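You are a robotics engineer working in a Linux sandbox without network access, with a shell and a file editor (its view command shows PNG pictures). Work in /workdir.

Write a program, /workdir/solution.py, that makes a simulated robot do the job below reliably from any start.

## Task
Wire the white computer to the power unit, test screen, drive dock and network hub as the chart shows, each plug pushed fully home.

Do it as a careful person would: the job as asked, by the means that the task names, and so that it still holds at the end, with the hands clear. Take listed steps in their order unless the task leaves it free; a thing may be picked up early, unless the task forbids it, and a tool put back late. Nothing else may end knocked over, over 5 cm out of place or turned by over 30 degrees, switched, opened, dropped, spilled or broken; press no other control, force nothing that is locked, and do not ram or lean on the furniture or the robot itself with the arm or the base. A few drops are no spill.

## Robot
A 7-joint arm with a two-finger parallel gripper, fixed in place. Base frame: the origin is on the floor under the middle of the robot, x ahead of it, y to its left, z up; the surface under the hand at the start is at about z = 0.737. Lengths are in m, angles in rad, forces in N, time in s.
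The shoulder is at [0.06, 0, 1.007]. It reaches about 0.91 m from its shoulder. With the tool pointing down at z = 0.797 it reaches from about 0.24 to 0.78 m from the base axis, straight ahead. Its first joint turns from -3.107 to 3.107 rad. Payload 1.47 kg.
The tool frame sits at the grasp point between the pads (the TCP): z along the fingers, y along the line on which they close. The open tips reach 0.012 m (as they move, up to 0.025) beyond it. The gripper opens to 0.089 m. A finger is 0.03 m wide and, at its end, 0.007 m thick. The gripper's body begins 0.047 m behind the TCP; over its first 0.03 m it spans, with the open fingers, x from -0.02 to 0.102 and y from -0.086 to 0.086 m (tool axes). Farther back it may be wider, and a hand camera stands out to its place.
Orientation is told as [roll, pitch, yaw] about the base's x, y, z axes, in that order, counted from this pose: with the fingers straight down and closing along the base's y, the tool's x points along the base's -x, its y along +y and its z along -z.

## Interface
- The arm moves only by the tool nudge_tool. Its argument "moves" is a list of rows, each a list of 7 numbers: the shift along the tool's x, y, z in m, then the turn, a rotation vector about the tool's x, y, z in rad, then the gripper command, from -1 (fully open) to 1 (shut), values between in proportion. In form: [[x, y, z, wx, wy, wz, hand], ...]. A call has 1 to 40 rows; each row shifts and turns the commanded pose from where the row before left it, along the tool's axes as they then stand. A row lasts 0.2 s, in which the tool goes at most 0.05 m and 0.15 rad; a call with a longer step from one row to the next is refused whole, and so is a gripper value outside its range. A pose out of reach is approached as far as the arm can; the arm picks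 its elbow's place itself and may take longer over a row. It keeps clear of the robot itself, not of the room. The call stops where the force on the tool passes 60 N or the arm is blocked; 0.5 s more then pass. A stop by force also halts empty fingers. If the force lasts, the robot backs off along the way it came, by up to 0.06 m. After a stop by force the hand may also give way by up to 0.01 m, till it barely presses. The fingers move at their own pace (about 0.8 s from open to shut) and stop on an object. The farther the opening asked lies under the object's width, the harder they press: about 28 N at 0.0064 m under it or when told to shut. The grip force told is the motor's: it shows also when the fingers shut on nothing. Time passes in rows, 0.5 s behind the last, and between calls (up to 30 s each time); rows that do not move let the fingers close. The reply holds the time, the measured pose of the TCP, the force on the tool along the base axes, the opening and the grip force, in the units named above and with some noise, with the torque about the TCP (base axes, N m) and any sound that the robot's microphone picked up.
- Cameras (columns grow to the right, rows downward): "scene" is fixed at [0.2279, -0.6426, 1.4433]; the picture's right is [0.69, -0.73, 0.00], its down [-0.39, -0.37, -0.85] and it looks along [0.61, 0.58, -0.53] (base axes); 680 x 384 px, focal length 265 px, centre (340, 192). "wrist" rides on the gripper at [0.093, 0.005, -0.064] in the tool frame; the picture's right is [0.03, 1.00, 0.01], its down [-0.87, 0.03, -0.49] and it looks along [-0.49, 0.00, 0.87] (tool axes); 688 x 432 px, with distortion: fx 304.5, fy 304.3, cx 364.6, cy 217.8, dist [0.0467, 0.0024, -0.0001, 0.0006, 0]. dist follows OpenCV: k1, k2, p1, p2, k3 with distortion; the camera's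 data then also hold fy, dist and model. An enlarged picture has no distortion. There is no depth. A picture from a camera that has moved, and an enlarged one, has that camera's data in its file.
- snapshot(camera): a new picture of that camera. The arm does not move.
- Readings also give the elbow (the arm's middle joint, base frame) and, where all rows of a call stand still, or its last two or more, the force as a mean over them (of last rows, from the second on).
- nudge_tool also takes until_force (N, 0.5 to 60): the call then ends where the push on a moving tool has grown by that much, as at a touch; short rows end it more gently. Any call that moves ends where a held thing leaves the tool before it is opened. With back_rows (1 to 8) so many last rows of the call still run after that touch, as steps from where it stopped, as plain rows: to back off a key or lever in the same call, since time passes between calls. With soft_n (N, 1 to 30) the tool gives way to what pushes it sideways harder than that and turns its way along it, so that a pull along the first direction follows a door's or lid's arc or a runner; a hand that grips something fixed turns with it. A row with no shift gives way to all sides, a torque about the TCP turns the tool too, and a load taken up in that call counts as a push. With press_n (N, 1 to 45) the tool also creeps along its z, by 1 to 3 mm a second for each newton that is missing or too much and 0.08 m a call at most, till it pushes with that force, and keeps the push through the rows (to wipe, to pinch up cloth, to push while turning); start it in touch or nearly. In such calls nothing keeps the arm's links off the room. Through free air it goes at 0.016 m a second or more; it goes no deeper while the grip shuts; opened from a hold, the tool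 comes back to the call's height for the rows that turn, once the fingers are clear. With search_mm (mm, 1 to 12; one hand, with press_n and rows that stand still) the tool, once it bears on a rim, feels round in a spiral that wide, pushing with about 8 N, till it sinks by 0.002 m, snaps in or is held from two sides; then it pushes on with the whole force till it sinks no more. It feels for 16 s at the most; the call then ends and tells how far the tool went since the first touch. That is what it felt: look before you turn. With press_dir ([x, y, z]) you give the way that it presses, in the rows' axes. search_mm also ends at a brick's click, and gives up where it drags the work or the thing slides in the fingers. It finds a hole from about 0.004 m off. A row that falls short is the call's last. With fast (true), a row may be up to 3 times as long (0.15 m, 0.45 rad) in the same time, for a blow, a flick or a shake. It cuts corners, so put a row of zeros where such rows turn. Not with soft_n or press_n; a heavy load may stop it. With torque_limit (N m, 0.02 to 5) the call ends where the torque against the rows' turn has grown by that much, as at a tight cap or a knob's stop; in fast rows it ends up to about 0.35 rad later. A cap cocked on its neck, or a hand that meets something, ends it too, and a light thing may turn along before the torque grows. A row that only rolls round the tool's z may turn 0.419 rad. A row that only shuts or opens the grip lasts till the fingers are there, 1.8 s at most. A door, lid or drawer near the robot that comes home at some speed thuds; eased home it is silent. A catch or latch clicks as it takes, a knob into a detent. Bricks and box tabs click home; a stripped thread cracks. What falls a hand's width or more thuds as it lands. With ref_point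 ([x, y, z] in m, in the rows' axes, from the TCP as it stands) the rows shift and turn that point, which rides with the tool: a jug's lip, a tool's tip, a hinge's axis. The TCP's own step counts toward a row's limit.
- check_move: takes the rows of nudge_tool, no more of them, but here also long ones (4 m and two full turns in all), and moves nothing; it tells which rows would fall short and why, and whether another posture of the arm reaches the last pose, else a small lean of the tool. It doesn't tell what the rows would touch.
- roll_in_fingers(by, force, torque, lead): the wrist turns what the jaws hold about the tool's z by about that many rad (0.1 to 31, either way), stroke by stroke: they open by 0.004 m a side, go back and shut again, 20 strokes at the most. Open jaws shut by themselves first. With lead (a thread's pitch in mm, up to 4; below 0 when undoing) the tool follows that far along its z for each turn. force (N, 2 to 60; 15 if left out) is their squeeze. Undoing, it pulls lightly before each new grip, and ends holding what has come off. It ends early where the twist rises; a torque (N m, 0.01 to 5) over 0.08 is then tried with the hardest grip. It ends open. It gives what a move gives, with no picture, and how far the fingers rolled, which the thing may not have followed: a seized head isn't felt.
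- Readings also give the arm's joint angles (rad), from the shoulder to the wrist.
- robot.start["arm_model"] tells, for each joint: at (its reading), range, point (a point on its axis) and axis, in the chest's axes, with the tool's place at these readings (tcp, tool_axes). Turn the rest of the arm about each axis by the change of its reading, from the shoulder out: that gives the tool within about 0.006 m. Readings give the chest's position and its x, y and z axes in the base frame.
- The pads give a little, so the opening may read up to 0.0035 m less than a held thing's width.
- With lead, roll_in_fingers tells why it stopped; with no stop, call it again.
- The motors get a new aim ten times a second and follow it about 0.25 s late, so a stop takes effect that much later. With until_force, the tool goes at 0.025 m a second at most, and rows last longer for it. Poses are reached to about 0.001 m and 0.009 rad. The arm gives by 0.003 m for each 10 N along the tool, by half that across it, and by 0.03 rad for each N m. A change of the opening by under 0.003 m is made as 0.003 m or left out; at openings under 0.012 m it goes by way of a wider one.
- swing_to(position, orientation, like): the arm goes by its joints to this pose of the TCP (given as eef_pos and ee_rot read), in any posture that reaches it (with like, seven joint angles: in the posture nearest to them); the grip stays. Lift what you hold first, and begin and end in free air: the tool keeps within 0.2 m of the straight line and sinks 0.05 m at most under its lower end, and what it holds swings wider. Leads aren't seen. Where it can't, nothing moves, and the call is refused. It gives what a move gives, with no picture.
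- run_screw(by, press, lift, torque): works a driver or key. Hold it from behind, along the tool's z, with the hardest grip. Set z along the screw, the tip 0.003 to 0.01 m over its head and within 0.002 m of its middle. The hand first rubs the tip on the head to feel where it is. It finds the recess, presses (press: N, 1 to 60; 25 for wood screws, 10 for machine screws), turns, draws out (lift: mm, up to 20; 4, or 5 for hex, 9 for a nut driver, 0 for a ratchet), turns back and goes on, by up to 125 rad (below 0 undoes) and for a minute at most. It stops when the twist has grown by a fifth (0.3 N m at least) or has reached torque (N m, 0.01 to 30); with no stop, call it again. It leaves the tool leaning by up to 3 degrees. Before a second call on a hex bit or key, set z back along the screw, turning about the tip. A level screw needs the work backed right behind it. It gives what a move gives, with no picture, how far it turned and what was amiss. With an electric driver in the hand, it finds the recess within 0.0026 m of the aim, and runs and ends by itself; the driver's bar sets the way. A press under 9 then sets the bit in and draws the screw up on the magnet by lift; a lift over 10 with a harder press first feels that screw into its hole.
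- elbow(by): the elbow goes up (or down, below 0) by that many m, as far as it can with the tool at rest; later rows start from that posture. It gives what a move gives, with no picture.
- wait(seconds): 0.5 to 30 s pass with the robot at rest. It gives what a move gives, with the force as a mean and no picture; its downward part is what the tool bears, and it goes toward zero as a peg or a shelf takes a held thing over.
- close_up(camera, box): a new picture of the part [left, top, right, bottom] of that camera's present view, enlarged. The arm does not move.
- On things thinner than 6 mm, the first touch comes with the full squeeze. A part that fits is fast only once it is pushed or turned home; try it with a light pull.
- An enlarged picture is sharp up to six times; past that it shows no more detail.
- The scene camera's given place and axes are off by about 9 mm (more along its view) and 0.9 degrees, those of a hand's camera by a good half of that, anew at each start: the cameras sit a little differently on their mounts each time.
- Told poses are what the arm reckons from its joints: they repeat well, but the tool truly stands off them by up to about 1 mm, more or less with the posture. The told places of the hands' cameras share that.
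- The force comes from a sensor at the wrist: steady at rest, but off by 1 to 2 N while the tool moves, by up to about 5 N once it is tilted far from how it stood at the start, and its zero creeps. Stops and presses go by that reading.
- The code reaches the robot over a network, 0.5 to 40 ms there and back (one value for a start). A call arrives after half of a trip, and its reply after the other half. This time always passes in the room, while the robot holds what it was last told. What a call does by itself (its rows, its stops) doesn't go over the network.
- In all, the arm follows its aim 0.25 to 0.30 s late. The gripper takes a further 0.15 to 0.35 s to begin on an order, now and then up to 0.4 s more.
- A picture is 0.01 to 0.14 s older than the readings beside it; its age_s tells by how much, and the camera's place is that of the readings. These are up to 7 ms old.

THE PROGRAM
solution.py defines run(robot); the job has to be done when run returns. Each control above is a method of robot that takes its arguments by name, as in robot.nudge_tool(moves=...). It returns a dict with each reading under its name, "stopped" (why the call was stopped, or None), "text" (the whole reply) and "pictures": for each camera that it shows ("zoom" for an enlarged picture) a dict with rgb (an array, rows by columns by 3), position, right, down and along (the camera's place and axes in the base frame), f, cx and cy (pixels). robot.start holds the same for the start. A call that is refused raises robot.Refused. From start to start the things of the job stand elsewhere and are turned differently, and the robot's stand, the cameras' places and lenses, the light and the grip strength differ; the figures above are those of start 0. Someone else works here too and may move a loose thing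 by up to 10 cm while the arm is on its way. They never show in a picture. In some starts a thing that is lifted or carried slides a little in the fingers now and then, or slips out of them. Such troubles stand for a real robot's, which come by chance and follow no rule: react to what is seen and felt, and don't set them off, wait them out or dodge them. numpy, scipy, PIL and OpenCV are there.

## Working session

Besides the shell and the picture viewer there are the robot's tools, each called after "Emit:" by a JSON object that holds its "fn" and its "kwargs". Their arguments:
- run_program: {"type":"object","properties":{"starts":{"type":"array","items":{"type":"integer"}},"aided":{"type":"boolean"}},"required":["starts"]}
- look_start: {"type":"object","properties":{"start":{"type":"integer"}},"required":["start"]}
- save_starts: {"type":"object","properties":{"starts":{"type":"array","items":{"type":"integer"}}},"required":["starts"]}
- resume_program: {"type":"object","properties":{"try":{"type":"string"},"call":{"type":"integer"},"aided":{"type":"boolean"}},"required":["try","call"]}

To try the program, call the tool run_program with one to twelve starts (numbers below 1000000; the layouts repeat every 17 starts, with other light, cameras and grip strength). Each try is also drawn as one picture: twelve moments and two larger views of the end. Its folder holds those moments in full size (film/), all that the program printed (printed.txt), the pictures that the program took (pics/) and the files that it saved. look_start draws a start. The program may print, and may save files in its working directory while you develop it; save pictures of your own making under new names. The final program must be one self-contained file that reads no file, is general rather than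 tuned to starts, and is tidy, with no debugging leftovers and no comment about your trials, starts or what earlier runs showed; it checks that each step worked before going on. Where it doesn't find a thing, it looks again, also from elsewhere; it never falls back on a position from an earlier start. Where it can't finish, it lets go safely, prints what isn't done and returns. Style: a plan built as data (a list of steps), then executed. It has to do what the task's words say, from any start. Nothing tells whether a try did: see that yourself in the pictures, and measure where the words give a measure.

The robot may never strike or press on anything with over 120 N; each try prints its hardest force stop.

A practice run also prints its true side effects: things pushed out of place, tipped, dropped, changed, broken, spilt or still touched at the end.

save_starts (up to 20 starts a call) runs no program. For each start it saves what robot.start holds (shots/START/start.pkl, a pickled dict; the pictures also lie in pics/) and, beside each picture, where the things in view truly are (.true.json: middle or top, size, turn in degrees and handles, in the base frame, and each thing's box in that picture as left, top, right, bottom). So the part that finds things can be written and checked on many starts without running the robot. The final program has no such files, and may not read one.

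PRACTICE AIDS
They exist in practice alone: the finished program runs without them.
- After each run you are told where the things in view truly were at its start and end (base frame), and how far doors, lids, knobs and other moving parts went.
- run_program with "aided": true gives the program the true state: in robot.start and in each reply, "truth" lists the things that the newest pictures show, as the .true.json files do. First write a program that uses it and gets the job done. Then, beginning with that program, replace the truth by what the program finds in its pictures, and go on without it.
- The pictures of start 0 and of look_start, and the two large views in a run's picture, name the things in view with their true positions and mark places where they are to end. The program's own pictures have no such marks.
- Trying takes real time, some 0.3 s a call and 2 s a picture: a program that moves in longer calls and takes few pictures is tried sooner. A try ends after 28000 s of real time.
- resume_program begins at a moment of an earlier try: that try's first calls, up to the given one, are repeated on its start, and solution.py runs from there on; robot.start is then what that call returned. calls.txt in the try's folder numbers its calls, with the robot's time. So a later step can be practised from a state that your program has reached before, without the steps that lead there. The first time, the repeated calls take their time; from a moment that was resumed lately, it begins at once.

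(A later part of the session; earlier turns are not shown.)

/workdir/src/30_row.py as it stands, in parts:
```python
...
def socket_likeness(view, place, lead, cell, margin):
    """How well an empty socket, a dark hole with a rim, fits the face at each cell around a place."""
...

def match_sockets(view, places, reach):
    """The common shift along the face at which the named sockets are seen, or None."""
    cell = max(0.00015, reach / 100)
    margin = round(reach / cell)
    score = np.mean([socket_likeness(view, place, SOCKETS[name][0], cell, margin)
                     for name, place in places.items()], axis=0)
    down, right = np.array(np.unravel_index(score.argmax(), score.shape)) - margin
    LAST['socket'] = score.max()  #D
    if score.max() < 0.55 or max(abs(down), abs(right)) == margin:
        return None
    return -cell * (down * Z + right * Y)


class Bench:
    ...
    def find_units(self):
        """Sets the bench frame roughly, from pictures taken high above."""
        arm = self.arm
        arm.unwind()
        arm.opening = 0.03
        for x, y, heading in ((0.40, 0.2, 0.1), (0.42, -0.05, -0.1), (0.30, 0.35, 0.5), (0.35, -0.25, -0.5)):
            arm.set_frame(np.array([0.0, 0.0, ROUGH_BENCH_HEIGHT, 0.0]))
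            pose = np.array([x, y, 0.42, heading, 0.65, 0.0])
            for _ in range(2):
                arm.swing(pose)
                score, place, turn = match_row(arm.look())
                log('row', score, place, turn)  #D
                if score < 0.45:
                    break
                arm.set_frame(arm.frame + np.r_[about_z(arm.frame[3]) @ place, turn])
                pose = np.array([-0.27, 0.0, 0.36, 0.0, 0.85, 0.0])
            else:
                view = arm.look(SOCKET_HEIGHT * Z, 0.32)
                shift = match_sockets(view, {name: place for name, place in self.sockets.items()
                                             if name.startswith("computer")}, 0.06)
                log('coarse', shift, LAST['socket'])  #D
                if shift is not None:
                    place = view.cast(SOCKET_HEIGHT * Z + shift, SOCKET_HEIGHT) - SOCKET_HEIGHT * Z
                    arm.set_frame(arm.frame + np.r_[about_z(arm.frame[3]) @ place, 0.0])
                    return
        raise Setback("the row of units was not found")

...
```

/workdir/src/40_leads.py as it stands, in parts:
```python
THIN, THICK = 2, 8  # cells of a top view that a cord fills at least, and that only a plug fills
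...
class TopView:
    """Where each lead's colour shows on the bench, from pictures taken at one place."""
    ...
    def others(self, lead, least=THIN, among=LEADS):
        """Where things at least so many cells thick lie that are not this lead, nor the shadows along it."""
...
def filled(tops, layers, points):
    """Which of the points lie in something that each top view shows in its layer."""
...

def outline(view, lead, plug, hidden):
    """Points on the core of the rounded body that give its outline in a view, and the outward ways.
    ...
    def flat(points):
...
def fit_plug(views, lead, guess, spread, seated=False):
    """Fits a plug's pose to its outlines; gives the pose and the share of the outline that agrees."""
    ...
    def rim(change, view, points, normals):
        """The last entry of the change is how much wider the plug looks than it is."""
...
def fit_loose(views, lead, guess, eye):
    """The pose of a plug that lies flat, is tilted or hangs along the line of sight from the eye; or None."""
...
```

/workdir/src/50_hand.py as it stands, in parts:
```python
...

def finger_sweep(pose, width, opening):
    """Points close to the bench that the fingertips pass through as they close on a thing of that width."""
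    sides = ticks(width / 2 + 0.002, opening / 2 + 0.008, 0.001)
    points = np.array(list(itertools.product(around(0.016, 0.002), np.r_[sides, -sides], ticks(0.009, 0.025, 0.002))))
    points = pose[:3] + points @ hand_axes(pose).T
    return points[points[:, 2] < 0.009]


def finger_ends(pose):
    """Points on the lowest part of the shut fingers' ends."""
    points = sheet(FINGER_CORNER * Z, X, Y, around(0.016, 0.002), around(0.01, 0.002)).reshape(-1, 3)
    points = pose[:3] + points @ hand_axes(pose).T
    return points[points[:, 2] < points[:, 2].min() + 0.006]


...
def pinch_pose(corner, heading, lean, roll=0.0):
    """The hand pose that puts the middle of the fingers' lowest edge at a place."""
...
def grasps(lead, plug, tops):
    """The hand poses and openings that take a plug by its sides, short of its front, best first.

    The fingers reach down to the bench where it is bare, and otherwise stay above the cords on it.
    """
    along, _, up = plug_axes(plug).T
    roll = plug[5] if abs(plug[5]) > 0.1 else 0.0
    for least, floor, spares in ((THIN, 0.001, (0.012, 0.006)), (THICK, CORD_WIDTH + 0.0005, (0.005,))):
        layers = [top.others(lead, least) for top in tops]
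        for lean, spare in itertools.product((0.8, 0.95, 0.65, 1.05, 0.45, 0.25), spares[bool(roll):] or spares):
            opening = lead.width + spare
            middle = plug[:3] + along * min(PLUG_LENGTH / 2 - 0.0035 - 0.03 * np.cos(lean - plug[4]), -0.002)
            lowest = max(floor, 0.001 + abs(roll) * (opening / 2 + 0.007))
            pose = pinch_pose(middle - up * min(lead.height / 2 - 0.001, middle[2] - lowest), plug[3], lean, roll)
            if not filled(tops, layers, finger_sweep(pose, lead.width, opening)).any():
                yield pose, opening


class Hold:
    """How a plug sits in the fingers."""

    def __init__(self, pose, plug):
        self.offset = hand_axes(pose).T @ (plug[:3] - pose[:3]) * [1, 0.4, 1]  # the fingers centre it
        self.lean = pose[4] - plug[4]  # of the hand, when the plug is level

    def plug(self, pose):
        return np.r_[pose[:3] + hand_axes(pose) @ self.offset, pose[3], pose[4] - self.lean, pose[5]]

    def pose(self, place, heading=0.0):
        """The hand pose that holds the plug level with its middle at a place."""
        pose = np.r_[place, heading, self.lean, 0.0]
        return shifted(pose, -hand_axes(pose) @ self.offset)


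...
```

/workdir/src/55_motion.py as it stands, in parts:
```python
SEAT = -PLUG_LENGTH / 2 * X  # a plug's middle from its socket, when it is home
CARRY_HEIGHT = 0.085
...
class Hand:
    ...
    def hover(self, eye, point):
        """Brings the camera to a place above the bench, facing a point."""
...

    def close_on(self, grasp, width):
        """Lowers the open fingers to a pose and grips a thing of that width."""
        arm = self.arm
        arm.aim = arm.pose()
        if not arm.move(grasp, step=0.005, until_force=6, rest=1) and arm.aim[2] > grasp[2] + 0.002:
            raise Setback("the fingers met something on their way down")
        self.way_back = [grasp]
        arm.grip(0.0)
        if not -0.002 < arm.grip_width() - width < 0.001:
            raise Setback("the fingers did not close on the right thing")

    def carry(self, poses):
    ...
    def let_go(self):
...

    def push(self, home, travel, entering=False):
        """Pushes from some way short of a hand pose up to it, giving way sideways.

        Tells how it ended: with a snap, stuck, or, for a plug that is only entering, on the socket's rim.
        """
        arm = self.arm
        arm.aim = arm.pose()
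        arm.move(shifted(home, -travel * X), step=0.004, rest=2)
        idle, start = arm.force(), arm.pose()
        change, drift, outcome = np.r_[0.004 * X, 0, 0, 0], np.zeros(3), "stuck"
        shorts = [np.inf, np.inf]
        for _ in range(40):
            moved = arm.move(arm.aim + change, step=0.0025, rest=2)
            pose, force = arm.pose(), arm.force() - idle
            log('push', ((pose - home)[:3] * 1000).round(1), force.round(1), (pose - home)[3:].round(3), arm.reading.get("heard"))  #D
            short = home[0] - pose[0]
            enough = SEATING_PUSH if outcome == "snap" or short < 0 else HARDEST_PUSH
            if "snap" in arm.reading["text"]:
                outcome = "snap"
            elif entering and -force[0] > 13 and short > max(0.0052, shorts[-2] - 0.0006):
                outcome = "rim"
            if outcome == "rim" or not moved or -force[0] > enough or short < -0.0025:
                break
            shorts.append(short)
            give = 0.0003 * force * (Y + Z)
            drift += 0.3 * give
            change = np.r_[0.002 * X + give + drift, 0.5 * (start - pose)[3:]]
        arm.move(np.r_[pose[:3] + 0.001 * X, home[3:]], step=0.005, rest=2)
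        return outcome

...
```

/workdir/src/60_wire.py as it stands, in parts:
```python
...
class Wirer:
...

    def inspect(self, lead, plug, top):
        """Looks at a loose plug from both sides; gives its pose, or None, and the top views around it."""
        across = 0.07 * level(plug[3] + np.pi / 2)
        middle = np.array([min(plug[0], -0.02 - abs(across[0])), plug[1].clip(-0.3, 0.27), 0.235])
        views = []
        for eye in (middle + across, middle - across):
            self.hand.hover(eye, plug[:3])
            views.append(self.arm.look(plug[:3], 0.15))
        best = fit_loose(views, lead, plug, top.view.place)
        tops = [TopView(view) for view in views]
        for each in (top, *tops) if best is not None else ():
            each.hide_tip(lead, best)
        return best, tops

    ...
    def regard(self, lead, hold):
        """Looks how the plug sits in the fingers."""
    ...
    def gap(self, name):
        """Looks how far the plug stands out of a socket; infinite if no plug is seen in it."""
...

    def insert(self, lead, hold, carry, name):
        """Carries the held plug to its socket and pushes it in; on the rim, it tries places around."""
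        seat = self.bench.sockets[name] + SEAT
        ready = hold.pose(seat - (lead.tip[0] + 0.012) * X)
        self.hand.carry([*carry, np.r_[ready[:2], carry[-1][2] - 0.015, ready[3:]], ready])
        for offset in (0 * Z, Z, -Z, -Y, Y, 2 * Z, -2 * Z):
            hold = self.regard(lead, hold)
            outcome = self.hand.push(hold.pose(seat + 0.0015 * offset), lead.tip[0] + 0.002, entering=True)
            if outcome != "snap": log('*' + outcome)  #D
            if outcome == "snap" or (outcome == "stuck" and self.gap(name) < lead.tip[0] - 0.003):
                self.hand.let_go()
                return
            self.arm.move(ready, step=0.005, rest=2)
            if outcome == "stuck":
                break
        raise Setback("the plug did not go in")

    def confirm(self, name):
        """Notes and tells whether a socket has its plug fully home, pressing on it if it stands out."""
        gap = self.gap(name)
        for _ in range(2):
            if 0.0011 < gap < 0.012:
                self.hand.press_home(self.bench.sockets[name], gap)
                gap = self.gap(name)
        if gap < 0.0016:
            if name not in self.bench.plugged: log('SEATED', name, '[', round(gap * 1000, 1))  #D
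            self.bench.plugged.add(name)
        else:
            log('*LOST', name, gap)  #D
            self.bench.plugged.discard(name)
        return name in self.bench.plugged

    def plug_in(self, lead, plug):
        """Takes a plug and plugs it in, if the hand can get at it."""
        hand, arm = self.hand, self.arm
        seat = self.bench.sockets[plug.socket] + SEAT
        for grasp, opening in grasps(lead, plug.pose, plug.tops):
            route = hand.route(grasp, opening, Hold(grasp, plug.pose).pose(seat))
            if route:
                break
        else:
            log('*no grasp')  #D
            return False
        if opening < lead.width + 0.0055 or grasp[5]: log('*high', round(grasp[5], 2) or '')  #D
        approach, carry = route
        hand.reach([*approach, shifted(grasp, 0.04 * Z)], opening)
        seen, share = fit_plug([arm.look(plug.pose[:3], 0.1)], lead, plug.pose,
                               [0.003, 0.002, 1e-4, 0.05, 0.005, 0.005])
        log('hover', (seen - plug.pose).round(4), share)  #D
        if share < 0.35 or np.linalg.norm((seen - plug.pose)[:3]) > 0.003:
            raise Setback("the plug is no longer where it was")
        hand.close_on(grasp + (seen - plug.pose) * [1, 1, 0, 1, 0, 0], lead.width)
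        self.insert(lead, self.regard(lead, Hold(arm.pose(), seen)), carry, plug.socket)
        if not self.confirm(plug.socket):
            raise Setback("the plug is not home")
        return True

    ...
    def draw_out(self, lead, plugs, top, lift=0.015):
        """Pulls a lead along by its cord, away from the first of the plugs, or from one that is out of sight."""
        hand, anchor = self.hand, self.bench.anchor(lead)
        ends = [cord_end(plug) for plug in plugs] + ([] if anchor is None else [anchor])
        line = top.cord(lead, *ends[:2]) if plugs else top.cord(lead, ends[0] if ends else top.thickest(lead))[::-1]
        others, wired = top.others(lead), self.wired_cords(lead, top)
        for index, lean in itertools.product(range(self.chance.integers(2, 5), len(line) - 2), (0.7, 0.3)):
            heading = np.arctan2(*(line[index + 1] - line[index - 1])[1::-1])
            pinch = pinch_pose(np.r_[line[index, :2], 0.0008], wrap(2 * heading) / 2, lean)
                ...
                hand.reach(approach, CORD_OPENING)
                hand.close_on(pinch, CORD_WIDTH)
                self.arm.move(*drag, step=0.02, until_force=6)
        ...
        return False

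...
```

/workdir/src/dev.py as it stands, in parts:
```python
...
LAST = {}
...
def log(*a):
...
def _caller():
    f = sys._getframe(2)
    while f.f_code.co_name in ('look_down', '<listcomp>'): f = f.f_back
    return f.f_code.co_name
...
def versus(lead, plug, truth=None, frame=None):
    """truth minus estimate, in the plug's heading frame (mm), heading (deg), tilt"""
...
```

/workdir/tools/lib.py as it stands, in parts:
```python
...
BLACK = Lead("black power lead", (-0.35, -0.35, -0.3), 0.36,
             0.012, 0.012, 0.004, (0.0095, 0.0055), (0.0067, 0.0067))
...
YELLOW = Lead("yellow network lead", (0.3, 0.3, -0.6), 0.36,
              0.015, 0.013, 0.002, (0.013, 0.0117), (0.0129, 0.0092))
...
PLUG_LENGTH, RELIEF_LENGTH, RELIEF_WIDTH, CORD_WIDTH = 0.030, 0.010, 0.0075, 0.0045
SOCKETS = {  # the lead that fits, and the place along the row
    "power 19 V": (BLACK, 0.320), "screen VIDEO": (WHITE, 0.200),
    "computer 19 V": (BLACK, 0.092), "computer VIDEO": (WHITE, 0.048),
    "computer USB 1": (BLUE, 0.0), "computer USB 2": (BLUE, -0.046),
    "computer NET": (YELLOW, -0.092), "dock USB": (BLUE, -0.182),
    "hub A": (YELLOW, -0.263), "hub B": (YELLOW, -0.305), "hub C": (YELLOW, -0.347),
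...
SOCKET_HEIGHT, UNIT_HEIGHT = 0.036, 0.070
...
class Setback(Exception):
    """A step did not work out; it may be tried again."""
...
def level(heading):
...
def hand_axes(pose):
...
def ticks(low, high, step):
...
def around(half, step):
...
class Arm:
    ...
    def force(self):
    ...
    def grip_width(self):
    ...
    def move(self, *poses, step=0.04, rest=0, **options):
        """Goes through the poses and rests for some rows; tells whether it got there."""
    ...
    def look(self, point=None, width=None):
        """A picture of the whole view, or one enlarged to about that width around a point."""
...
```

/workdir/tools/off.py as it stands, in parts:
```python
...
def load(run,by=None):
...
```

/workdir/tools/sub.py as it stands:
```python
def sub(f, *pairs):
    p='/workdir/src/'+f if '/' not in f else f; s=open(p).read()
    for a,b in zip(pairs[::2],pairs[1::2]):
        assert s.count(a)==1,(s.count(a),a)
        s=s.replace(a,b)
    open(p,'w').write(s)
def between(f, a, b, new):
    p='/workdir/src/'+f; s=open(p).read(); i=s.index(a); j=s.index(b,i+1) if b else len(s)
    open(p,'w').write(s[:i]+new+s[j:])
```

View /workdir/view/m.png

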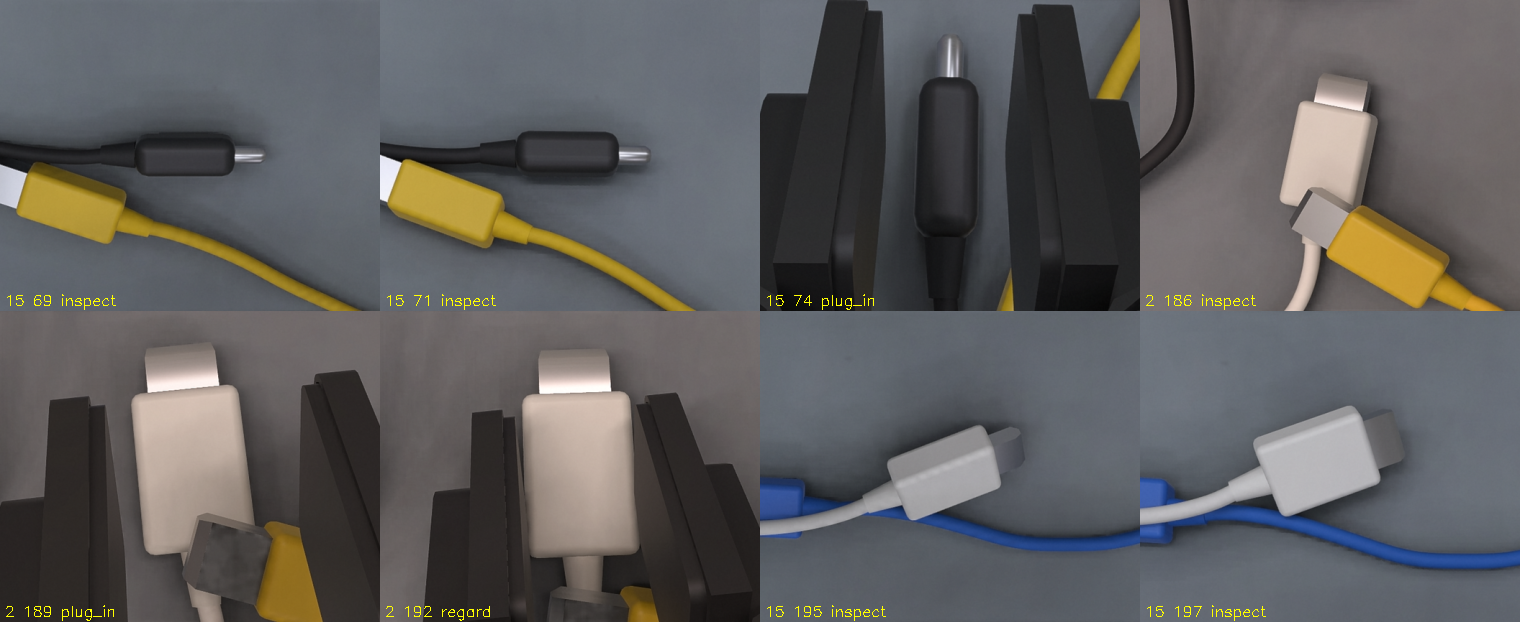

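```bash
cd /workdir && cat > /tmp/e.py <<'E'
from sub import *
sub('30_row.py','def match_sockets(view, places, reach):\n    """The common shift along the face at which the named sockets are seen, or None."""',
'def match_sockets(view, places, reach, slack=0.0):\n    """The common shift along the face at which the named sockets are seen within some slack, or None."""',
'''    score = np.mean([socket_likeness(view, place, SOCKETS[name][0], cell, margin)
                     for name, place in places.items()], axis=0)
''','''    scores = [socket_likeness(view, place, SOCKETS[name][0], cell, margin) for name, place in places.items()]
    score = np.mean([ndimage.maximum_filter(each, 1 + 2 * round(slack / cell)) for each in scores], axis=0)
''','}, 0.06)','}, 0.06, slack=0.003)')
between('50_hand.py','def finger_sweep','def finger_ends','''def finger_sweep(pose, width, opening, ceiling=0.009):
    """Points below a height that the fingertips pass through as they close on a thing of that width."""
    sides = ticks(width / 2 + 0.002, opening / 2 + 0.008, 0.001)
    points = np.array(list(itertools.product(around(0.016, 0.002), np.r_[sides, -sides], ticks(0.001, 0.025, 0.002))))
    points = pose[:3] + points @ hand_axes(pose).T
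    return points[points[:, 2] < ceiling]


''')
between('50_hand.py','    roll = plug[5] if','class Hold','''    roll = plug[5] if abs(plug[5]) > 0.04 else 0.0
    leads, plugs = ([top.others(lead, least) for top in tops] for least in (THIN, THICK))
    for layers, floor, spares in ((leads, 0.001, (0.012, 0.006)), (plugs, CORD_WIDTH + 0.0005, (0.005,))):
        for lean, spare in itertools.product((0.8, 0.95, 0.65, 1.05, 0.45, 0.25), spares[bool(roll):] or spares):
            opening = lead.width + spare
            middle = plug[:3] + along * min(PLUG_LENGTH / 2 - 0.0035 - 0.03 * np.cos(lean - plug[4]), -0.002)
            lowest = max(floor, 0.001 + abs(roll) * (opening / 2 + 0.007))
            pose = pinch_pose(middle - up * min(lead.height / 2 - 0.001, middle[2] - lowest), plug[3], lean, roll)
            if not (filled(tops, layers, finger_sweep(pose, lead.width, opening)).any()
                    or filled(tops, plugs, finger_sweep(pose, lead.width, opening, YELLOW.height)).any()):
                yield pose, opening


''')
sub('55_motion.py','''    def close_on(self, grasp, width):
        """Lowers the open fingers to a pose and grips a thing of that width."""''','''    def close_on(self, grasp, widest):
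        """Lowers the open fingers to a pose and grips a thing that is a little under that width."""''',
'if not -0.002 < arm.grip_width() - width < 0.001:','if not widest - 0.004 < arm.grip_width() < widest:',
'def push(self, home, travel, entering=False):','def push(self, home, travel, tip=None):',
'''Tells how it ended: with a snap, stuck, or, for a plug that is only entering, on the socket's rim.''',
'''Tells how it ended: with a snap or stuck; or, with a tip of that length, on the socket's rim or in its mouth.''',
'''elif entering and -force[0] > 13 and short > max(0.0052, shorts[-2] - 0.0006):
                outcome = "rim"
            if outcome == "rim" or''','''elif tip and -force[0] > 14 and short > max(0.0052, shorts[-2] - 0.0005):
                outcome = "rim" if short > tip - 0.0018 else "mouth"
            if outcome in ("rim", "mouth") or''')
sub('50_hand.py','''    def pose(self, place, heading=0.0):
        """The hand pose that holds the plug level with its middle at a place."""
        pose = np.r_[place, heading, self.lean, 0.0]''','''    def pose(self, place, roll=0.0):
        """The hand pose that holds the plug level and towards the units, with its middle at a place."""
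        pose = np.r_[place, 0.0, self.lean, roll]''')
between('60_wire.py','    def insert(','    def confirm','''    def insert(self, lead, hold, carry, name):
        """Carries the held plug to its socket and pushes it in.

        A plug that meets the rim is tried at places around; one that jams in the mouth is rolled a little.
        """
        seat = self.bench.sockets[name] + SEAT
        front = seat - (lead.tip[0] + 0.012) * X
        ready = hold.pose(front)
        self.hand.carry([*carry, np.r_[ready[:2], CARRY_HEIGHT - 0.015, ready[3:]], ready])
        options = {"rim": [0 * Z, Z, -Z, -Y, Y, 2 * Z, -2 * Z], "mouth": [0.0, 0.12, -0.12, 0.24, -0.24]}
        while all(options.values()):
            hold, roll = self.regard(lead, hold), options["mouth"][0]
            home = hold.pose(seat + 0.0015 * options["rim"][0], roll)
            outcome = self.hand.push(home, lead.tip[0] + 0.002, lead.tip[0])
            if outcome != "snap": log('*' + outcome, round(self.arm.grip_width() * 1000, 1))  #D
            if outcome == "snap" or (outcome == "stuck" and self.gap(name) < lead.tip[0] - 0.003):
                self.hand.let_go()
                return
            self.arm.move(hold.pose(front, roll), ready, step=0.005, rest=2)
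            if outcome == "stuck":
                break
            options[outcome].pop(0)
        raise Setback("the plug did not go in")

''')
sub('60_wire.py','''[1, 1, 0, 1, 0, 0], lead.width)''','''[1, 1, 0, 1, 0, 0], lead.width + lead.corner / 2)''',
'hand.close_on(pinch, CORD_WIDTH)','hand.close_on(pinch, CORD_WIDTH + 0.001)')
between('60_wire.py','    def inspect(','        for each in (top','''    def two_views(self, place, heading, distance):
        """Pictures of a place from above, taken that far ahead and behind along a heading."""
        aside = distance * level(heading)
        middle = np.array([min(place[0], -0.02 - abs(aside[0])), place[1].clip(-0.3, 0.27), 0.235])
        views = []
        for eye in (middle + aside, middle - aside):
            self.hand.hover(eye, place)
            views.append(self.arm.look(place, 0.15))
        return views

    def inspect(self, lead, plug, top):
        """Looks at a loose plug from its sides, and also from its ends unless it lies flat.

        Gives its pose, or None, and the top views around it.
        """
        views = self.two_views(plug[:3], plug[3] + np.pi / 2, 0.07)
        best = fit_loose(views, lead, plug, top.view.place)
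        if best is not None and lead != BLACK and abs(best[2] - plug[2]) + 0.01 * abs(best[5]) > 0.001:
            best = fit_roll(views + self.two_views(best[:3], best[3], 0.09), lead, best)
        tops = [TopView(view) for view in views]
''')
s=open('/workdir/src/40_leads.py').read().rstrip('\n')+'''


def fit_roll(views, lead, plug):
    """Settles between the rolls that give a plug nearly the same outline."""
    fits = []
    for roll in (0.0, 0.35, -0.35, 0.7, -0.7, np.pi / 2):
        rough, _ = fit_plug(views, lead, np.r_[plug[:5], roll], [0.002, 0.002, 0.004, 0.05, 0.02, 0.02])
        fits.append(fit_plug(views, lead, rough, [0.001, 0.001, 0.002, 0.05, 0.15, 0.15]))
        log('fit_roll', *fits[-1], LAST['bias'], versus(lead, fits[-1][0]))  #D
    return max(fits, key=lambda fit: fit[1] - 0.03 * abs(fit[0][5]))[0]
'''
open('/workdir/src/40_leads.py','w').write(s)
sub('dev.py',"('look_down', '<listcomp>')","('two_views', '<listcomp>')")
E
tools/py /tmp/e.py; cat > /tmp/c.py <<'E'
from off import *
o=[]
for run in sorted(glob.glob('runs/019_*')+glob.glob('runs/020_*')):
    v=[v for v in load(run,'find_units') if v.d['args']][0]
    P={n:np.array([0,y,SOCKET_HEIGHT]) for n,(_,y) in SOCKETS.items() if n.startswith('comp')}
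    match_sockets(v,P,0.06); a=LAST['socket']; s=match_sockets(v,P,0.06,0.003); o.append(f"{a:.2f}>{LAST['socket']:.2f}{(s[1:]*1000).round()}")
print(*o)
E
tools/py /tmp/c.py; python3 tools/build.py dev
```

```text
0.84>0.95[14. -2.] 0.84>0.95[13. -4.] 0.64>0.96[13.  1.] 0.79>0.96[6. 1.] 0.75>0.93[10.  2.] 0.73>0.96[11. -3.] 0.68>0.96[10. -7.] 0.74>0.96[13. -3.] 0.70>0.96[14. -3.] 0.45>0.74[ 18. -10.] 0.59>0.96[12. -4.] 0.75>0.94[13. -2.] 0.88>0.97[11. -5.] 0.81>0.94[10. -5.] 0.74>0.96[12. -3.] 0.67>0.95[12. -5.]
1420 lines
```

Emit:
{"fn": "run_program", "kwargs": {"starts": [3,15,14,4,6,17,18,24,25,27], "aided": true}}

```text
start 3: the program ran to its end; ended at 678 s after 480 calls; force stops 0; side effects: none; picture: runs/021_start3/film.png
truly, at the start (base frame, m): black lead middle [0.551, 0.27, 0.739]; black plug middle [0.465, 0.441, 0.742], turned 52.0 degrees; black plug middle [0.552, 0.08, 0.742], turned 164.0 degrees; yellow lead middle [0.5, 0.178, 0.739]; yellow plug middle [0.464, 0.363, 0.742], turned 30.0 degrees; yellow plug middle [0.438, 0.007, 0.742], turned 141.0 degrees; white lead middle [0.515, 0.428, 0.74]; white plug middle [0.496, 0.59, 0.741], turned 13.0 degrees; white plug middle [0.535, 0.265, 0.742], turned -172.0 degrees; blue lead middle [0.605, 0.14, 0.739]; blue plug middle [0.587, 0.299, 0.741], turned 10.0 degrees; blue plug middle [0.604, -0.018, 0.741], turned 176.0 degrees; cream top shell middle [0.483, -0.365, 0.741], turned -116.0 degrees; blue circuit board middle [0.661, -0.307, 0.756], turned -117.0 degrees; rib rest middle [0.66, -0.31, 0.741], turned -117.0 degrees
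truly, at the end (base frame, m): black lead middle [0.556, 0.447, 0.752]; black plug middle [0.647, 0.559, 0.772], turned -92.0 degrees; black plug middle [0.635, 0.331, 0.771], turned -93.0 degrees; yellow lead middle [0.53, 0.052, 0.758]; yellow plug middle [0.627, 0.147, 0.772], turned -93.0 degrees; yellow plug middle [0.616, -0.065, 0.772], turned -93.0 degrees; white lead middle [0.558, 0.38, 0.758]; white plug middle [0.64, 0.439, 0.772], turned -92.0 degrees; white plug middle [0.632, 0.288, 0.772], turned -94.0 degrees; blue lead middle [0.543, 0.136, 0.759]; blue plug middle [0.628, 0.193, 0.772], turned -93.0 degrees; blue plug middle [0.62, 0.057, 0.771], turned -93.0 degrees
All eight plugs are home.

start 15: the program ran to its end; ended at 747 s after 513 calls; force stops 1, the hardest at 60 N; side effects: none; picture: runs/021_start15/film.png
truly, at the start (base frame, m): black lead middle [0.497, 0.227, 0.747]; black plug middle [0.529, 0.415, 0.75], turned -29.0 degrees; black plug middle [0.507, 0.03, 0.75], turned 177.0 degrees; yellow lead middle [0.429, 0.0, 0.747]; yellow plug middle [0.466, 0.189, 0.75], turned -18.0 degrees; yellow plug middle [0.457, -0.188, 0.75], turned -147.0 degrees; white lead middle [0.584, 0.136, 0.747]; white plug middle [0.566, 0.299, 0.749], turned 15.0 degrees; white plug middle [0.594, -0.028, 0.749], turned -176.0 degrees; blue lead middle [0.56, -0.026, 0.747]; blue plug middle [0.563, 0.134, 0.749], turned -1.0 degrees; blue plug middle [0.557, -0.185, 0.749], turned 179.0 degrees
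truly, at the end (base frame, m): black lead middle [0.556, 0.347, 0.763]; black plug middle [0.646, 0.456, 0.78], turned -90.0 degrees; black plug middle [0.646, 0.228, 0.78], turned -91.0 degrees; yellow lead middle [0.556, -0.055, 0.766]; yellow plug middle [0.647, 0.044, 0.78], turned -90.0 degrees; yellow plug middle [0.647, -0.169, 0.78], turned -90.0 degrees; white lead middle [0.565, 0.265, 0.763]; white plug middle [0.646, 0.335, 0.78], turned -90.0 degrees; white plug middle [0.646, 0.184, 0.78], turned -90.0 degrees; blue lead middle [0.564, 0.028, 0.768]; blue plug middle [0.645, 0.09, 0.78], turned -90.0 degrees; blue plug middle [0.645, -0.047, 0.779], turned -90.0 degrees
All eight plugs are home.

start 14: the program ran to its end; ended at 1638 s after 1097 calls; force stops 0; side effects: none; picture: runs/021_start14/film.png
truly, at the start (base frame, m): black lead middle [0.253, 0.385, 0.749]; black plug middle [0.182, 0.569, 0.752], turned 13.0 degrees; black plug middle [0.269, 0.194, 0.752], turned 176.0 degrees; yellow lead middle [0.455, 0.206, 0.75]; yellow plug middle [0.348, 0.368, 0.752], turned 41.0 degrees; yellow plug middle [0.494, 0.024, 0.752], turned 171.0 degrees; white lead middle [0.361, 0.4, 0.749]; white plug middle [0.358, 0.562, 0.751], turned 7.0 degrees; white plug middle [0.317, 0.247, 0.751], turned 161.0 degrees; blue lead middle [0.439, 0.279, 0.748]; blue plug middle [0.428, 0.435, 0.751], turned 15.0 degrees; blue plug middle [0.433, 0.126, 0.751], turned -174.0 degrees; wiring chart middle [0.741, 0.477, 0.884], turned -78.0 degrees
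truly, at the end (base frame, m): black lead middle [0.331, 0.539, 0.763]; black plug middle [0.391, 0.669, 0.781], turned -76.0 degrees; black plug middle [0.447, 0.449, 0.781], turned -76.0 degrees; yellow lead middle [0.434, 0.161, 0.767]; yellow plug middle [0.495, 0.27, 0.782], turned -76.0 degrees; yellow plug middle [0.547, 0.065, 0.781], turned -76.0 degrees; white lead middle [0.36, 0.465, 0.763]; white plug middle [0.42, 0.553, 0.782], turned -77.0 degrees; white plug middle [0.458, 0.405, 0.782], turned -74.0 degrees; blue lead middle [0.419, 0.239, 0.768]; blue plug middle [0.481, 0.314, 0.781], turned -75.0 degrees; blue plug middle [0.515, 0.183, 0.781], turned -76.0 degrees
All eight plugs are home.

start 4: the program ran to its end; ended at 553 s after 394 calls; force stops 0; side effects: none; picture: runs/021_start4/film.png
truly, at the start (base frame, m): black lead middle [0.335, 0.311, 0.731]; black plug middle [0.417, 0.43, 0.737], turned -91.0 degrees; black plug middle [0.367, 0.125, 0.737], turned -163.0 degrees; yellow lead middle [0.331, -0.035, 0.728]; yellow plug middle [0.411, 0.121, 0.738], turned -52.0 degrees; yellow plug middle [0.381, -0.205, 0.738], turned -128.0 degrees; white lead middle [0.442, 0.15, 0.734]; white plug middle [0.42, 0.312, 0.737], turned 10.0 degrees; white plug middle [0.447, -0.012, 0.737], turned 175.0 degrees; blue lead middle [0.529, 0.08, 0.734]; blue plug middle [0.514, 0.235, 0.736], turned 24.0 degrees; blue plug middle [0.52, -0.073, 0.736], turned 152.0 degrees; contact cleaner can middle [0.787, 0.419, 0.819], turned 116.0 degrees; scrap tray middle [0.602, 0.619, 0.744], turned -129.0 degrees
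truly, at the end (base frame, m): black lead middle [0.511, 0.346, 0.749]; black plug middle [0.602, 0.454, 0.767], turned -90.0 degrees; black plug middle [0.6, 0.226, 0.767], turned -91.0 degrees; yellow lead middle [0.508, -0.055, 0.75]; yellow plug middle [0.6, 0.042, 0.767], turned -91.0 degrees; yellow plug middle [0.597, -0.171, 0.767], turned -91.0 degrees; white lead middle [0.518, 0.267, 0.756]; white plug middle [0.601, 0.334, 0.767], turned -91.0 degrees; white plug middle [0.599, 0.182, 0.767], turned -91.0 degrees; blue lead middle [0.517, 0.024, 0.752]; blue plug middle [0.598, 0.088, 0.767], turned -91.0 degrees; blue plug middle [0.597, -0.048, 0.767], turned -91.0 degrees
All eight plugs are home.

start 6: the program ran to its end; ended at 566 s after 395 calls; force stops 0; side effects: none; picture: runs/021_start6/film.png
truly, at the start (base frame, m): black lead middle [0.412, 0.218, 0.735]; black plug middle [0.426, 0.412, 0.738], turned 11.0 degrees; black plug middle [0.367, 0.026, 0.738], turned 169.0 degrees; yellow lead middle [0.421, 0.037, 0.735]; yellow plug middle [0.463, 0.229, 0.739], turned -11.0 degrees; yellow plug middle [0.373, -0.154, 0.739], turned 166.0 degrees; white lead middle [0.49, 0.331, 0.735]; white plug middle [0.486, 0.482, 0.738], turned 30.0 degrees; white plug middle [0.52, 0.173, 0.738], turned -160.0 degrees; blue lead middle [0.546, 0.044, 0.735]; blue plug middle [0.571, 0.197, 0.737], turned 13.0 degrees; blue plug middle [0.469, -0.088, 0.737], turned 130.0 degrees; wiring chart middle [0.859, 0.111, 0.859], turned -84.0 degrees
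truly, at the end (base frame, m): black lead middle [0.536, 0.378, 0.75]; black plug middle [0.629, 0.484, 0.768], turned -92.0 degrees; black plug middle [0.618, 0.256, 0.768], turned -93.0 degrees; yellow lead middle [0.514, -0.024, 0.753]; yellow plug middle [0.611, 0.072, 0.768], turned -93.0 degrees; yellow plug middle [0.6, -0.14, 0.768], turned -93.0 degrees; white lead middle [0.54, 0.303, 0.755]; white plug middle [0.623, 0.364, 0.768], turned -91.0 degrees; white plug middle [0.616, 0.212, 0.768], turned -93.0 degrees; blue lead middle [0.528, 0.062, 0.755]; blue plug middle [0.611, 0.118, 0.768], turned -92.0 degrees; blue plug middle [0.604, -0.017, 0.768], turned -93.0 degrees
All eight plugs are home.

start 17: the program ran to its end; ended at 590 s after 420 calls; force stops 0; side effects: none; picture: runs/021_start17/film.png
truly, at the start (base frame, m): black lead middle [0.475, 0.213, 0.74]; black plug middle [0.588, 0.362, 0.743], turned -46.0 degrees; black plug middle [0.443, 0.023, 0.743], turned -175.0 degrees; yellow lead middle [0.598, 0.096, 0.74]; yellow plug middle [0.648, 0.279, 0.744], turned -29.0 degrees; yellow plug middle [0.569, -0.097, 0.743], turned 166.0 degrees; white lead middle [0.621, 0.245, 0.74]; white plug middle [0.61, 0.409, 0.742], turned 4.0 degrees; white plug middle [0.634, 0.081, 0.742], turned -175.0 degrees; blue lead middle [0.577, 0.086, 0.74]; blue plug middle [0.561, 0.239, 0.742], turned 24.0 degrees; blue plug middle [0.509, -0.043, 0.742], turned 124.0 degrees; cream top shell middle [0.447, -0.366, 0.742], turned -120.0 degrees
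truly, at the end (base frame, m): black lead middle [0.622, 0.376, 0.755]; black plug middle [0.73, 0.463, 0.773], turned -101.0 degrees; black plug middle [0.685, 0.239, 0.773], turned -102.0 degrees; yellow lead middle [0.543, -0.022, 0.757]; yellow plug middle [0.651, 0.058, 0.773], turned -101.0 degrees; yellow plug middle [0.61, -0.151, 0.773], turned -102.0 degrees; white lead middle [0.613, 0.288, 0.756]; white plug middle [0.707, 0.345, 0.773], turned -101.0 degrees; white plug middle [0.677, 0.196, 0.773], turned -101.0 degrees; blue lead middle [0.567, 0.058, 0.759]; blue plug middle [0.658, 0.104, 0.773], turned -101.0 degrees; blue plug middle [0.632, -0.03, 0.773], turned -102.0 degrees
All eight plugs are home.

start 18: the program ran to its end; ended at 600 s after 416 calls; force stops 0; side effects: none; picture: runs/021_start18/film.png
truly, at the start (base frame, m): black lead middle [0.402, 0.248, 0.739]; black plug middle [0.358, 0.439, 0.742], turned 4.0 degrees; black plug middle [0.455, 0.064, 0.742], turned -159.0 degrees; yellow lead middle [0.495, 0.181, 0.739]; yellow plug middle [0.472, 0.372, 0.742], turned 29.0 degrees; yellow plug middle [0.505, -0.016, 0.742], turned -174.0 degrees; white lead middle [0.535, 0.328, 0.74]; white plug middle [0.519, 0.489, 0.741], turned 22.0 degrees; white plug middle [0.526, 0.164, 0.742], turned 174.0 degrees; blue lead middle [0.546, 0.154, 0.739]; blue plug middle [0.511, 0.309, 0.741], turned 14.0 degrees; blue plug middle [0.574, -0.003, 0.741], turned -172.0 degrees; blue circuit board middle [0.706, -0.184, 0.756], turned -119.0 degrees; rib rest middle [0.704, -0.187, 0.741], turned -119.0 degrees; cream top shell middle [0.592, -0.306, 0.741], turned -111.0 degrees
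truly, at the end (base frame, m): black lead middle [0.438, 0.505, 0.754]; black plug middle [0.5, 0.625, 0.772], turned -77.0 degrees; black plug middle [0.551, 0.403, 0.772], turned -77.0 degrees; yellow lead middle [0.527, 0.108, 0.756]; yellow plug middle [0.594, 0.224, 0.772], turned -77.0 degrees; yellow plug middle [0.641, 0.017, 0.772], turned -77.0 degrees; white lead middle [0.464, 0.423, 0.755]; white plug middle [0.526, 0.508, 0.772], turned -77.0 degrees; white plug middle [0.56, 0.36, 0.772], turned -78.0 degrees; blue lead middle [0.521, 0.184, 0.76]; blue plug middle [0.582, 0.268, 0.772], turned -77.0 degrees; blue plug middle [0.612, 0.134, 0.772], turned -73.0 degrees
All eight plugs are home.

start 24: the program ran to its end; ended at 643 s after 500 calls; force stops 0; side effects: st yellow lead a on the floor; st yellow lead b on the floor; picture: runs/021_start24/film.png
truly, at the start (base frame, m): black lead middle [0.464, 0.374, 0.75]; black plug middle [0.408, 0.563, 0.753], turned 27.0 degrees; black plug middle [0.454, 0.18, 0.753], turned 168.0 degrees; yellow lead middle [0.556, 0.205, 0.752]; yellow plug middle [0.618, 0.386, 0.753], turned -2.0 degrees; yellow plug middle [0.433, 0.06, 0.753], turned 142.0 degrees; white lead middle [0.549, 0.33, 0.75]; white plug middle [0.494, 0.485, 0.752], turned 20.0 degrees; white plug middle [0.606, 0.176, 0.752], turned -160.0 degrees; blue lead middle [0.593, 0.136, 0.75]; blue plug middle [0.585, 0.295, 0.753], turned -2.0 degrees; blue plug middle [0.611, -0.022, 0.752], turned -173.0 degrees
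truly, at the end (base frame, m): black lead middle [0.535, 0.421, 0.764]; black plug middle [0.614, 0.541, 0.783], turned -85.0 degrees; black plug middle [0.634, 0.314, 0.783], turned -85.0 degrees; yellow lead middle [0.376, 0.124, 0.015]; yellow plug middle [0.242, 0.226, 0.014], turned 33.0 degrees; white lead middle [0.55, 0.345, 0.767]; white plug middle [0.624, 0.421, 0.783], turned -85.0 degrees; white plug middle [0.637, 0.27, 0.783], turned -85.0 degrees; blue lead middle [0.57, 0.109, 0.771]; blue plug middle [0.645, 0.176, 0.783], turned -85.0 degrees; blue plug middle [0.657, 0.041, 0.783], turned -85.0 degrees
Not done: plug in the yellow network lead

start 25: the program ran to its end; ended at 1509 s after 953 calls; force stops 0; side effects: none; picture: runs/021_start25/film.png
truly, at the start (base frame, m): black lead middle [0.531, 0.292, 0.75]; black plug middle [0.57, 0.482, 0.753], turned -21.0 degrees; black plug middle [0.522, 0.095, 0.753], turned -179.0 degrees; yellow lead middle [0.361, 0.233, 0.747]; yellow plug middle [0.42, 0.408, 0.754], turned -42.0 degrees; yellow plug middle [0.378, 0.041, 0.754], turned -160.0 degrees; white lead middle [0.479, 0.394, 0.75]; white plug middle [0.52, 0.545, 0.753], turned -25.0 degrees; white plug middle [0.501, 0.235, 0.753], turned -162.0 degrees; blue lead middle [0.585, 0.087, 0.75]; blue plug middle [0.588, 0.246, 0.752], turned 5.0 degrees; blue plug middle [0.562, -0.071, 0.752], turned 169.0 degrees
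truly, at the end (base frame, m): black lead middle [0.555, 0.424, 0.775]; black plug middle [0.647, 0.554, 0.783], turned -93.0 degrees; black plug middle [0.629, 0.327, 0.783], turned -94.0 degrees; yellow lead middle [0.478, 0.181, 0.762]; yellow plug middle [0.617, 0.144, 0.783], turned -95.0 degrees; yellow plug middle [0.318, 0.187, 0.703], turned 80.0 degrees; white lead middle [0.549, 0.373, 0.773]; white plug middle [0.636, 0.435, 0.783], turned -93.0 degrees; white plug middle [0.626, 0.284, 0.783], turned -95.0 degrees; blue lead middle [0.533, 0.135, 0.771]; blue plug middle [0.618, 0.19, 0.783], turned -94.0 degrees; blue plug middle [0.608, 0.055, 0.783], turned -94.0 degrees
Not done: plug in the yellow network lead

start 27: the program ran to its end; ended at 608 s after 431 calls; force stops 0; side effects: none; picture: runs/021_start27/film.png
truly, at the start (base frame, m): black lead middle [0.419, 0.415, 0.736]; black plug middle [0.369, 0.606, 0.739], turned 17.0 degrees; black plug middle [0.412, 0.224, 0.739], turned 162.0 degrees; yellow lead middle [0.49, 0.253, 0.736]; yellow plug middle [0.595, 0.407, 0.739], turned -53.0 degrees; yellow plug middle [0.43, 0.068, 0.739], turned 164.0 degrees; white lead middle [0.47, 0.38, 0.736]; white plug middle [0.483, 0.544, 0.738], turned -3.0 degrees; white plug middle [0.461, 0.215, 0.738], turned 179.0 degrees; blue lead middle [0.503, 0.103, 0.736]; blue plug middle [0.566, 0.247, 0.738], turned -22.0 degrees; blue plug middle [0.501, -0.038, 0.738], turned -141.0 degrees
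truly, at the end (base frame, m): black lead middle [0.526, 0.486, 0.752]; black plug middle [0.6, 0.602, 0.769], turned -91.0 degrees; black plug middle [0.593, 0.374, 0.769], turned -90.0 degrees; yellow lead middle [0.496, 0.093, 0.754]; yellow plug middle [0.591, 0.191, 0.769], turned -92.0 degrees; yellow plug middle [0.585, -0.022, 0.769], turned -92.0 degrees; white lead middle [0.512, 0.414, 0.759]; white plug middle [0.597, 0.482, 0.769], turned -91.0 degrees; white plug middle [0.593, 0.33, 0.769], turned -92.0 degrees; blue lead middle [0.51, 0.178, 0.757]; blue plug middle [0.59, 0.237, 0.769], turned -92.0 degrees; blue plug middle [0.586, 0.101, 0.769], turned -91.0 degrees
All eight plugs are home.
```

```bash
cd /workdir && python3 tools/summ.py runs/021_* | sed -E 's/; @[0-9]+ !![a-z]+ the lead cannot be got at/ X/g' | cut -c1-600; tools/py tools/tops.py 3 510 runs/021_start24:30,150,200,250,330,380 runs/021_start25:30,290,340
```

```text
021_start14: ok; ok; ok; ok; ok; @241 covered; @242 drag blu 4 [-.092 .01 ] [-.04 -.06]; @260 high ; ok; @304 !!yellow the plug slipped out of the fingers; @323 !!yellow the plug slipped out of the fingers; @351 slide yel [-.07 -.27 -1.34] [-.03 -.02] [. .03]; @366 !!yellow the plug slipped out of the fingers; @401 mouth 13.3; @411 mouth 12.9; @412 !!yellow the plug slipped out of the fingers 18N/11; @440 slide yel [-.07 -.28 -1.31] [-.03 -.02] [-.25 .03]; @455 !!yellow the plug slipped out of the fingers; @474 !!yellow the plug slipped out of the fingers; @502 slide yel [-.08 -.28 -1.26] [-.0
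021_start15: ok; @72 high ; ok; ok; @155 high .32; @158 STOP close_on:row 10: force; @158 !!white the fingers met something on their way down; @173 high .26; @176 STOP close_on:row 9: force; @176 !!white the fingers met something on their way down; @203 slide whi [-.09 -.06 -1.06] [-.06 .01] [-.75 .03]; @218 high .14; @221 STOP close_on:row 9: force; @221 !!white the fingers met something on their way down; @236 high .16; @239 STOP close_on:row 9: force; @239 !!white the fingers met something on their way down; @262 STOP rub:row 4: the force on the tool passed its limit at; @263 slide whi [-.1
021_start17: ok; ok; @110 rider; @111 drag yel 5 [-.089 .052] [-.03 -.06]; @129 high ; ok; @174 no grasp; @191 slide whi [-.04 -.06 -1.24] [-.11 .07] [-.25 .03]; ok; ok; ok; ok; ok
021_start18: ok; ok; @113 no grasp; @122 high .04; @142 rim 21.2; ok(16N/15); ok; ok; @252 covered; @253 drag blu 20 [-.099 -.153] [-. -.05]; @259 STOP let_go:row 4: force; @276 high ; ok; ok; ok
021_start24: ok; ok; @110 covered; @115 high ; ok; @149 rider; @150 drag yel 10 [-.143 .1 ] [-.04 -.06]; @162 rider; @167 high ; ok; @200 rider; @201 drag yel 5 [-.145 .091] [-.04 -.06]; @207 THUD; ok; @257 covered; @258 drag blu 2 [-.098 .044] [-. -.07]; ok X X X X X X X X X X X X X X X X X X X X X X X X X X X X X X
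021_start25: ok; @74 high ; ok; @114 high ; ok; ok; @196 no grasp; @200 no grasp; @211 slide blu [-.05 -.31 -1.68] [-.05 .03] [.75 .03]; @222 no grasp; @226 no grasp; @236 slide blu [-.06 -.31 -1.78] [-.04 .02] [1. .03]; @247 no grasp; @255 no grasp; @265 slide blu [-.07 -.3 -1.81] [-.04 .02] [1. .03]; @277 high ; ok; ok; ok; @395 no plug; @396 drag yel 4 [-.215 -.078] [ .07 -. ]; @412 no plug; @413 drag yel 3 [-.223 -.079] [ .07 -.01]; @429 no plug; @430 drag yel 3 [-.22 -.088] [.07 . ]; @446 no plug; @447 drag yel 2 [-.233 -.09 ] [.07 .01]; @464 no plug; @465 drag yel 2 [-.24 -.092] [.07 .01
021_start27: ok; ok; @111 rider; @112 drag yel 5 [-.076 .078] [-.06 -.04]; @116 STOP draw_out:row 3: force; @125 rider; @126 drag yel 5 [-.081 .078] [-.05 -.05]; @130 STOP draw_out:row 3: force; @139 rider; @140 drag yel 5 [-.083 .076] [-.05 -.05]; @144 STOP draw_out:row 3: force; @158 high ; ok; ok; ok; @274 covered; @275 drag blu 2 [-.068 .012] [-.05 -.04]; @293 high ; ok; ok; ok
021_start3: ok; ok; @125 high ; ok; @164 high ; ok; @202 no grasp; @206 covered; @220 slide blu [-.03 -.26 -1.58] [-.08 .05] [. .7]; @231 no grasp; @235 covered; @247 slide blu [-.05 -.25 -1.68] [-.06 .03] [-1.5 .03]; ok; @297 covered; @298 drag blu 4 [-.122 -.002] [-.04 -.06]; @320 high -.11; @340 mouth 17.6; @349 mouth 17.6; ok(36N/24); ok; ok
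021_start4: ok; ok; ok; @155 no grasp; @165 slide whi [-.18 -.04 -1.75] [.03 .02] [1.25 .03]; ok; ok; ok; ok; ok
021_start6: ok; ok; ok; ok; ok; @236 covered; @237 drag blu 4 [-.095 -.002] [-.05 -.05]; ok; ok; ok
```

View /workdir/view/m.png

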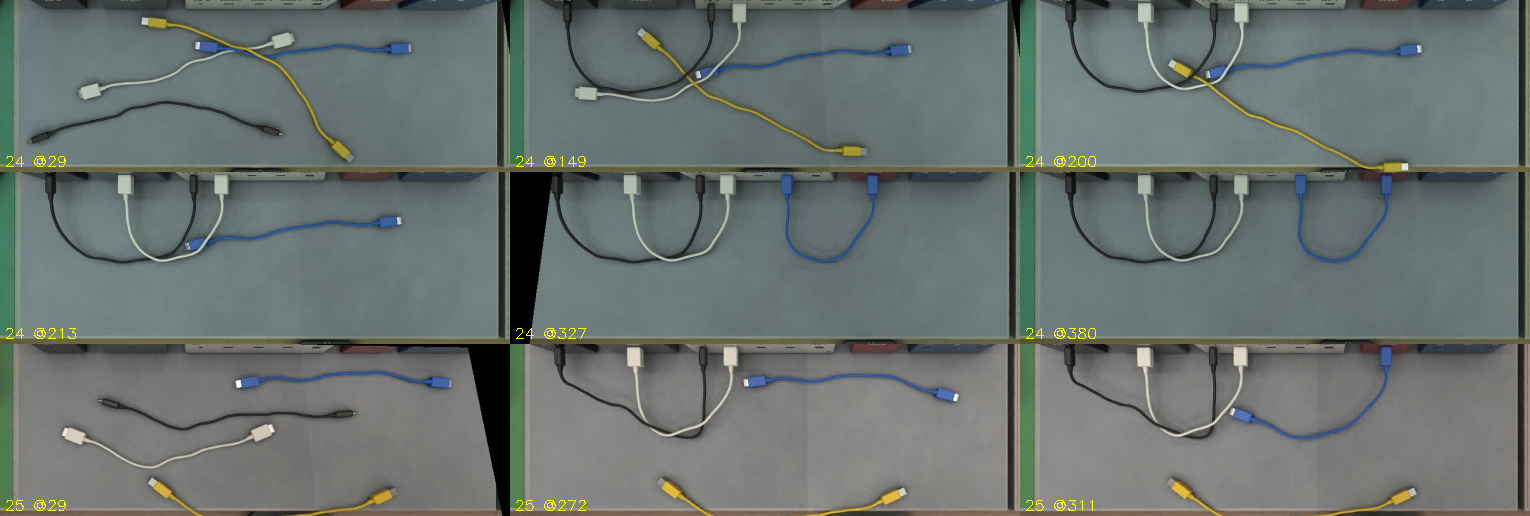

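```bash
cd /workdir && python3 tools/summ.py runs/021_start14 | sed -E 's/; @[0-9]+ !![a-z]+ the plug slipped out of the fingers/ S/g; s/slide yel [^;]*\]/sl/g' | cut -c100-700; tools/lg runs/021_start15 258 263 xx | cut -c1-140; tools/py tools/tops.py 3 510 runs/021_start25:350,392,410,425,460,900 runs/021_start14:30,295,1000 runs/021_start27:30,111,125 runs/021_start15:150,210,250
```

```text
; ok S S; @351 sl S; @401 mouth 13.3; @411 mouth 12.9 S 18N/11; @440 sl S S; @502 sl S S; @580 sl S; @621 roll 1.5525; @626 high ; @647 mouth 13.3; @657 mouth 13.3; @667 mouth 13.3; @677 mouth 12.9 S 16N/24; @696 roll 1.5532; @716 turned over -1; @732 high -.04 S; @762 roll 1.548; @767 high ; @787 rim 13.3; @796 rim 12.9 S 15N/10; @834 sl; ok; @892 no grasp; @901 sl; @935 high .25; @957 mouth 14.8; @967 rim 15.2; @976 rim 15.2; @984 rim 14.8; @993 rim 15.2; @1001 rim 15.2; @1010 rim 15.2; @1018 rim 14.8; @1019 !!yellow the plug did not go in 18N/40; ok
258 mv rub [-.1406 -.0488 .0363 -.4953 .0242 .002] err [-.3 -.5 .8] F [.5 .8 1.7] w .0 q [.3 .3 -.1 2.3 . .5 .7] 
258 rub [.1 1. 2.3] .001
259 mv rub [-.1333 -.0442 .0361 -.4874 .0182 .] err [-.5 -.9 1.3] F [-2.2 -.4 4.1] w .0 q [.3 .3 -.1 2.2 . .6 .7] 
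259 rub [-2.6 -.1 4.7] .0017
260 mv rub [-.1252 -.0395 .0363 -.4785 .0272 -.002] err [.1 -1.1 1.2] F [-.2 -.7 3.3] w .0 q [.3 .3 -.1 2.2 . .6 .7] 
260 rub [-.7 -.4 3.9] .0014
261 mv rub [-.1186 -.0353 .0361 -.4625 .0201 -.0049] err [-.8 -1.9 1.] F [-2. -1.9 4.7] w .0 q [.3 .4 -.1 2.2 . .6 .7] 
261 rub [-2.5 -1.6 5.3] .0014
262 mv rub [-.1112 -.0292 .0364 -.4534 .0151 .0001] err [-.9 -.9 .8] F [-2. -.7 7.9] w .0 q [.3 .4 -.1 2.1 . .6 .7] STOP stopped in row 4: t
262 rub [-2.5 -.4 8.5] .0009
263 mv rub [-.1115 -.0295 .057 -.4544 .0182 .002] err [-.3 -.2 .6] F [. -.4 -.7] w .0 q [.3 .3 -.1 2.1 . .7 .7] 
263 *slide whi [-.14 -.05 -1.35] [.03 .02] [-.5 .03]
```

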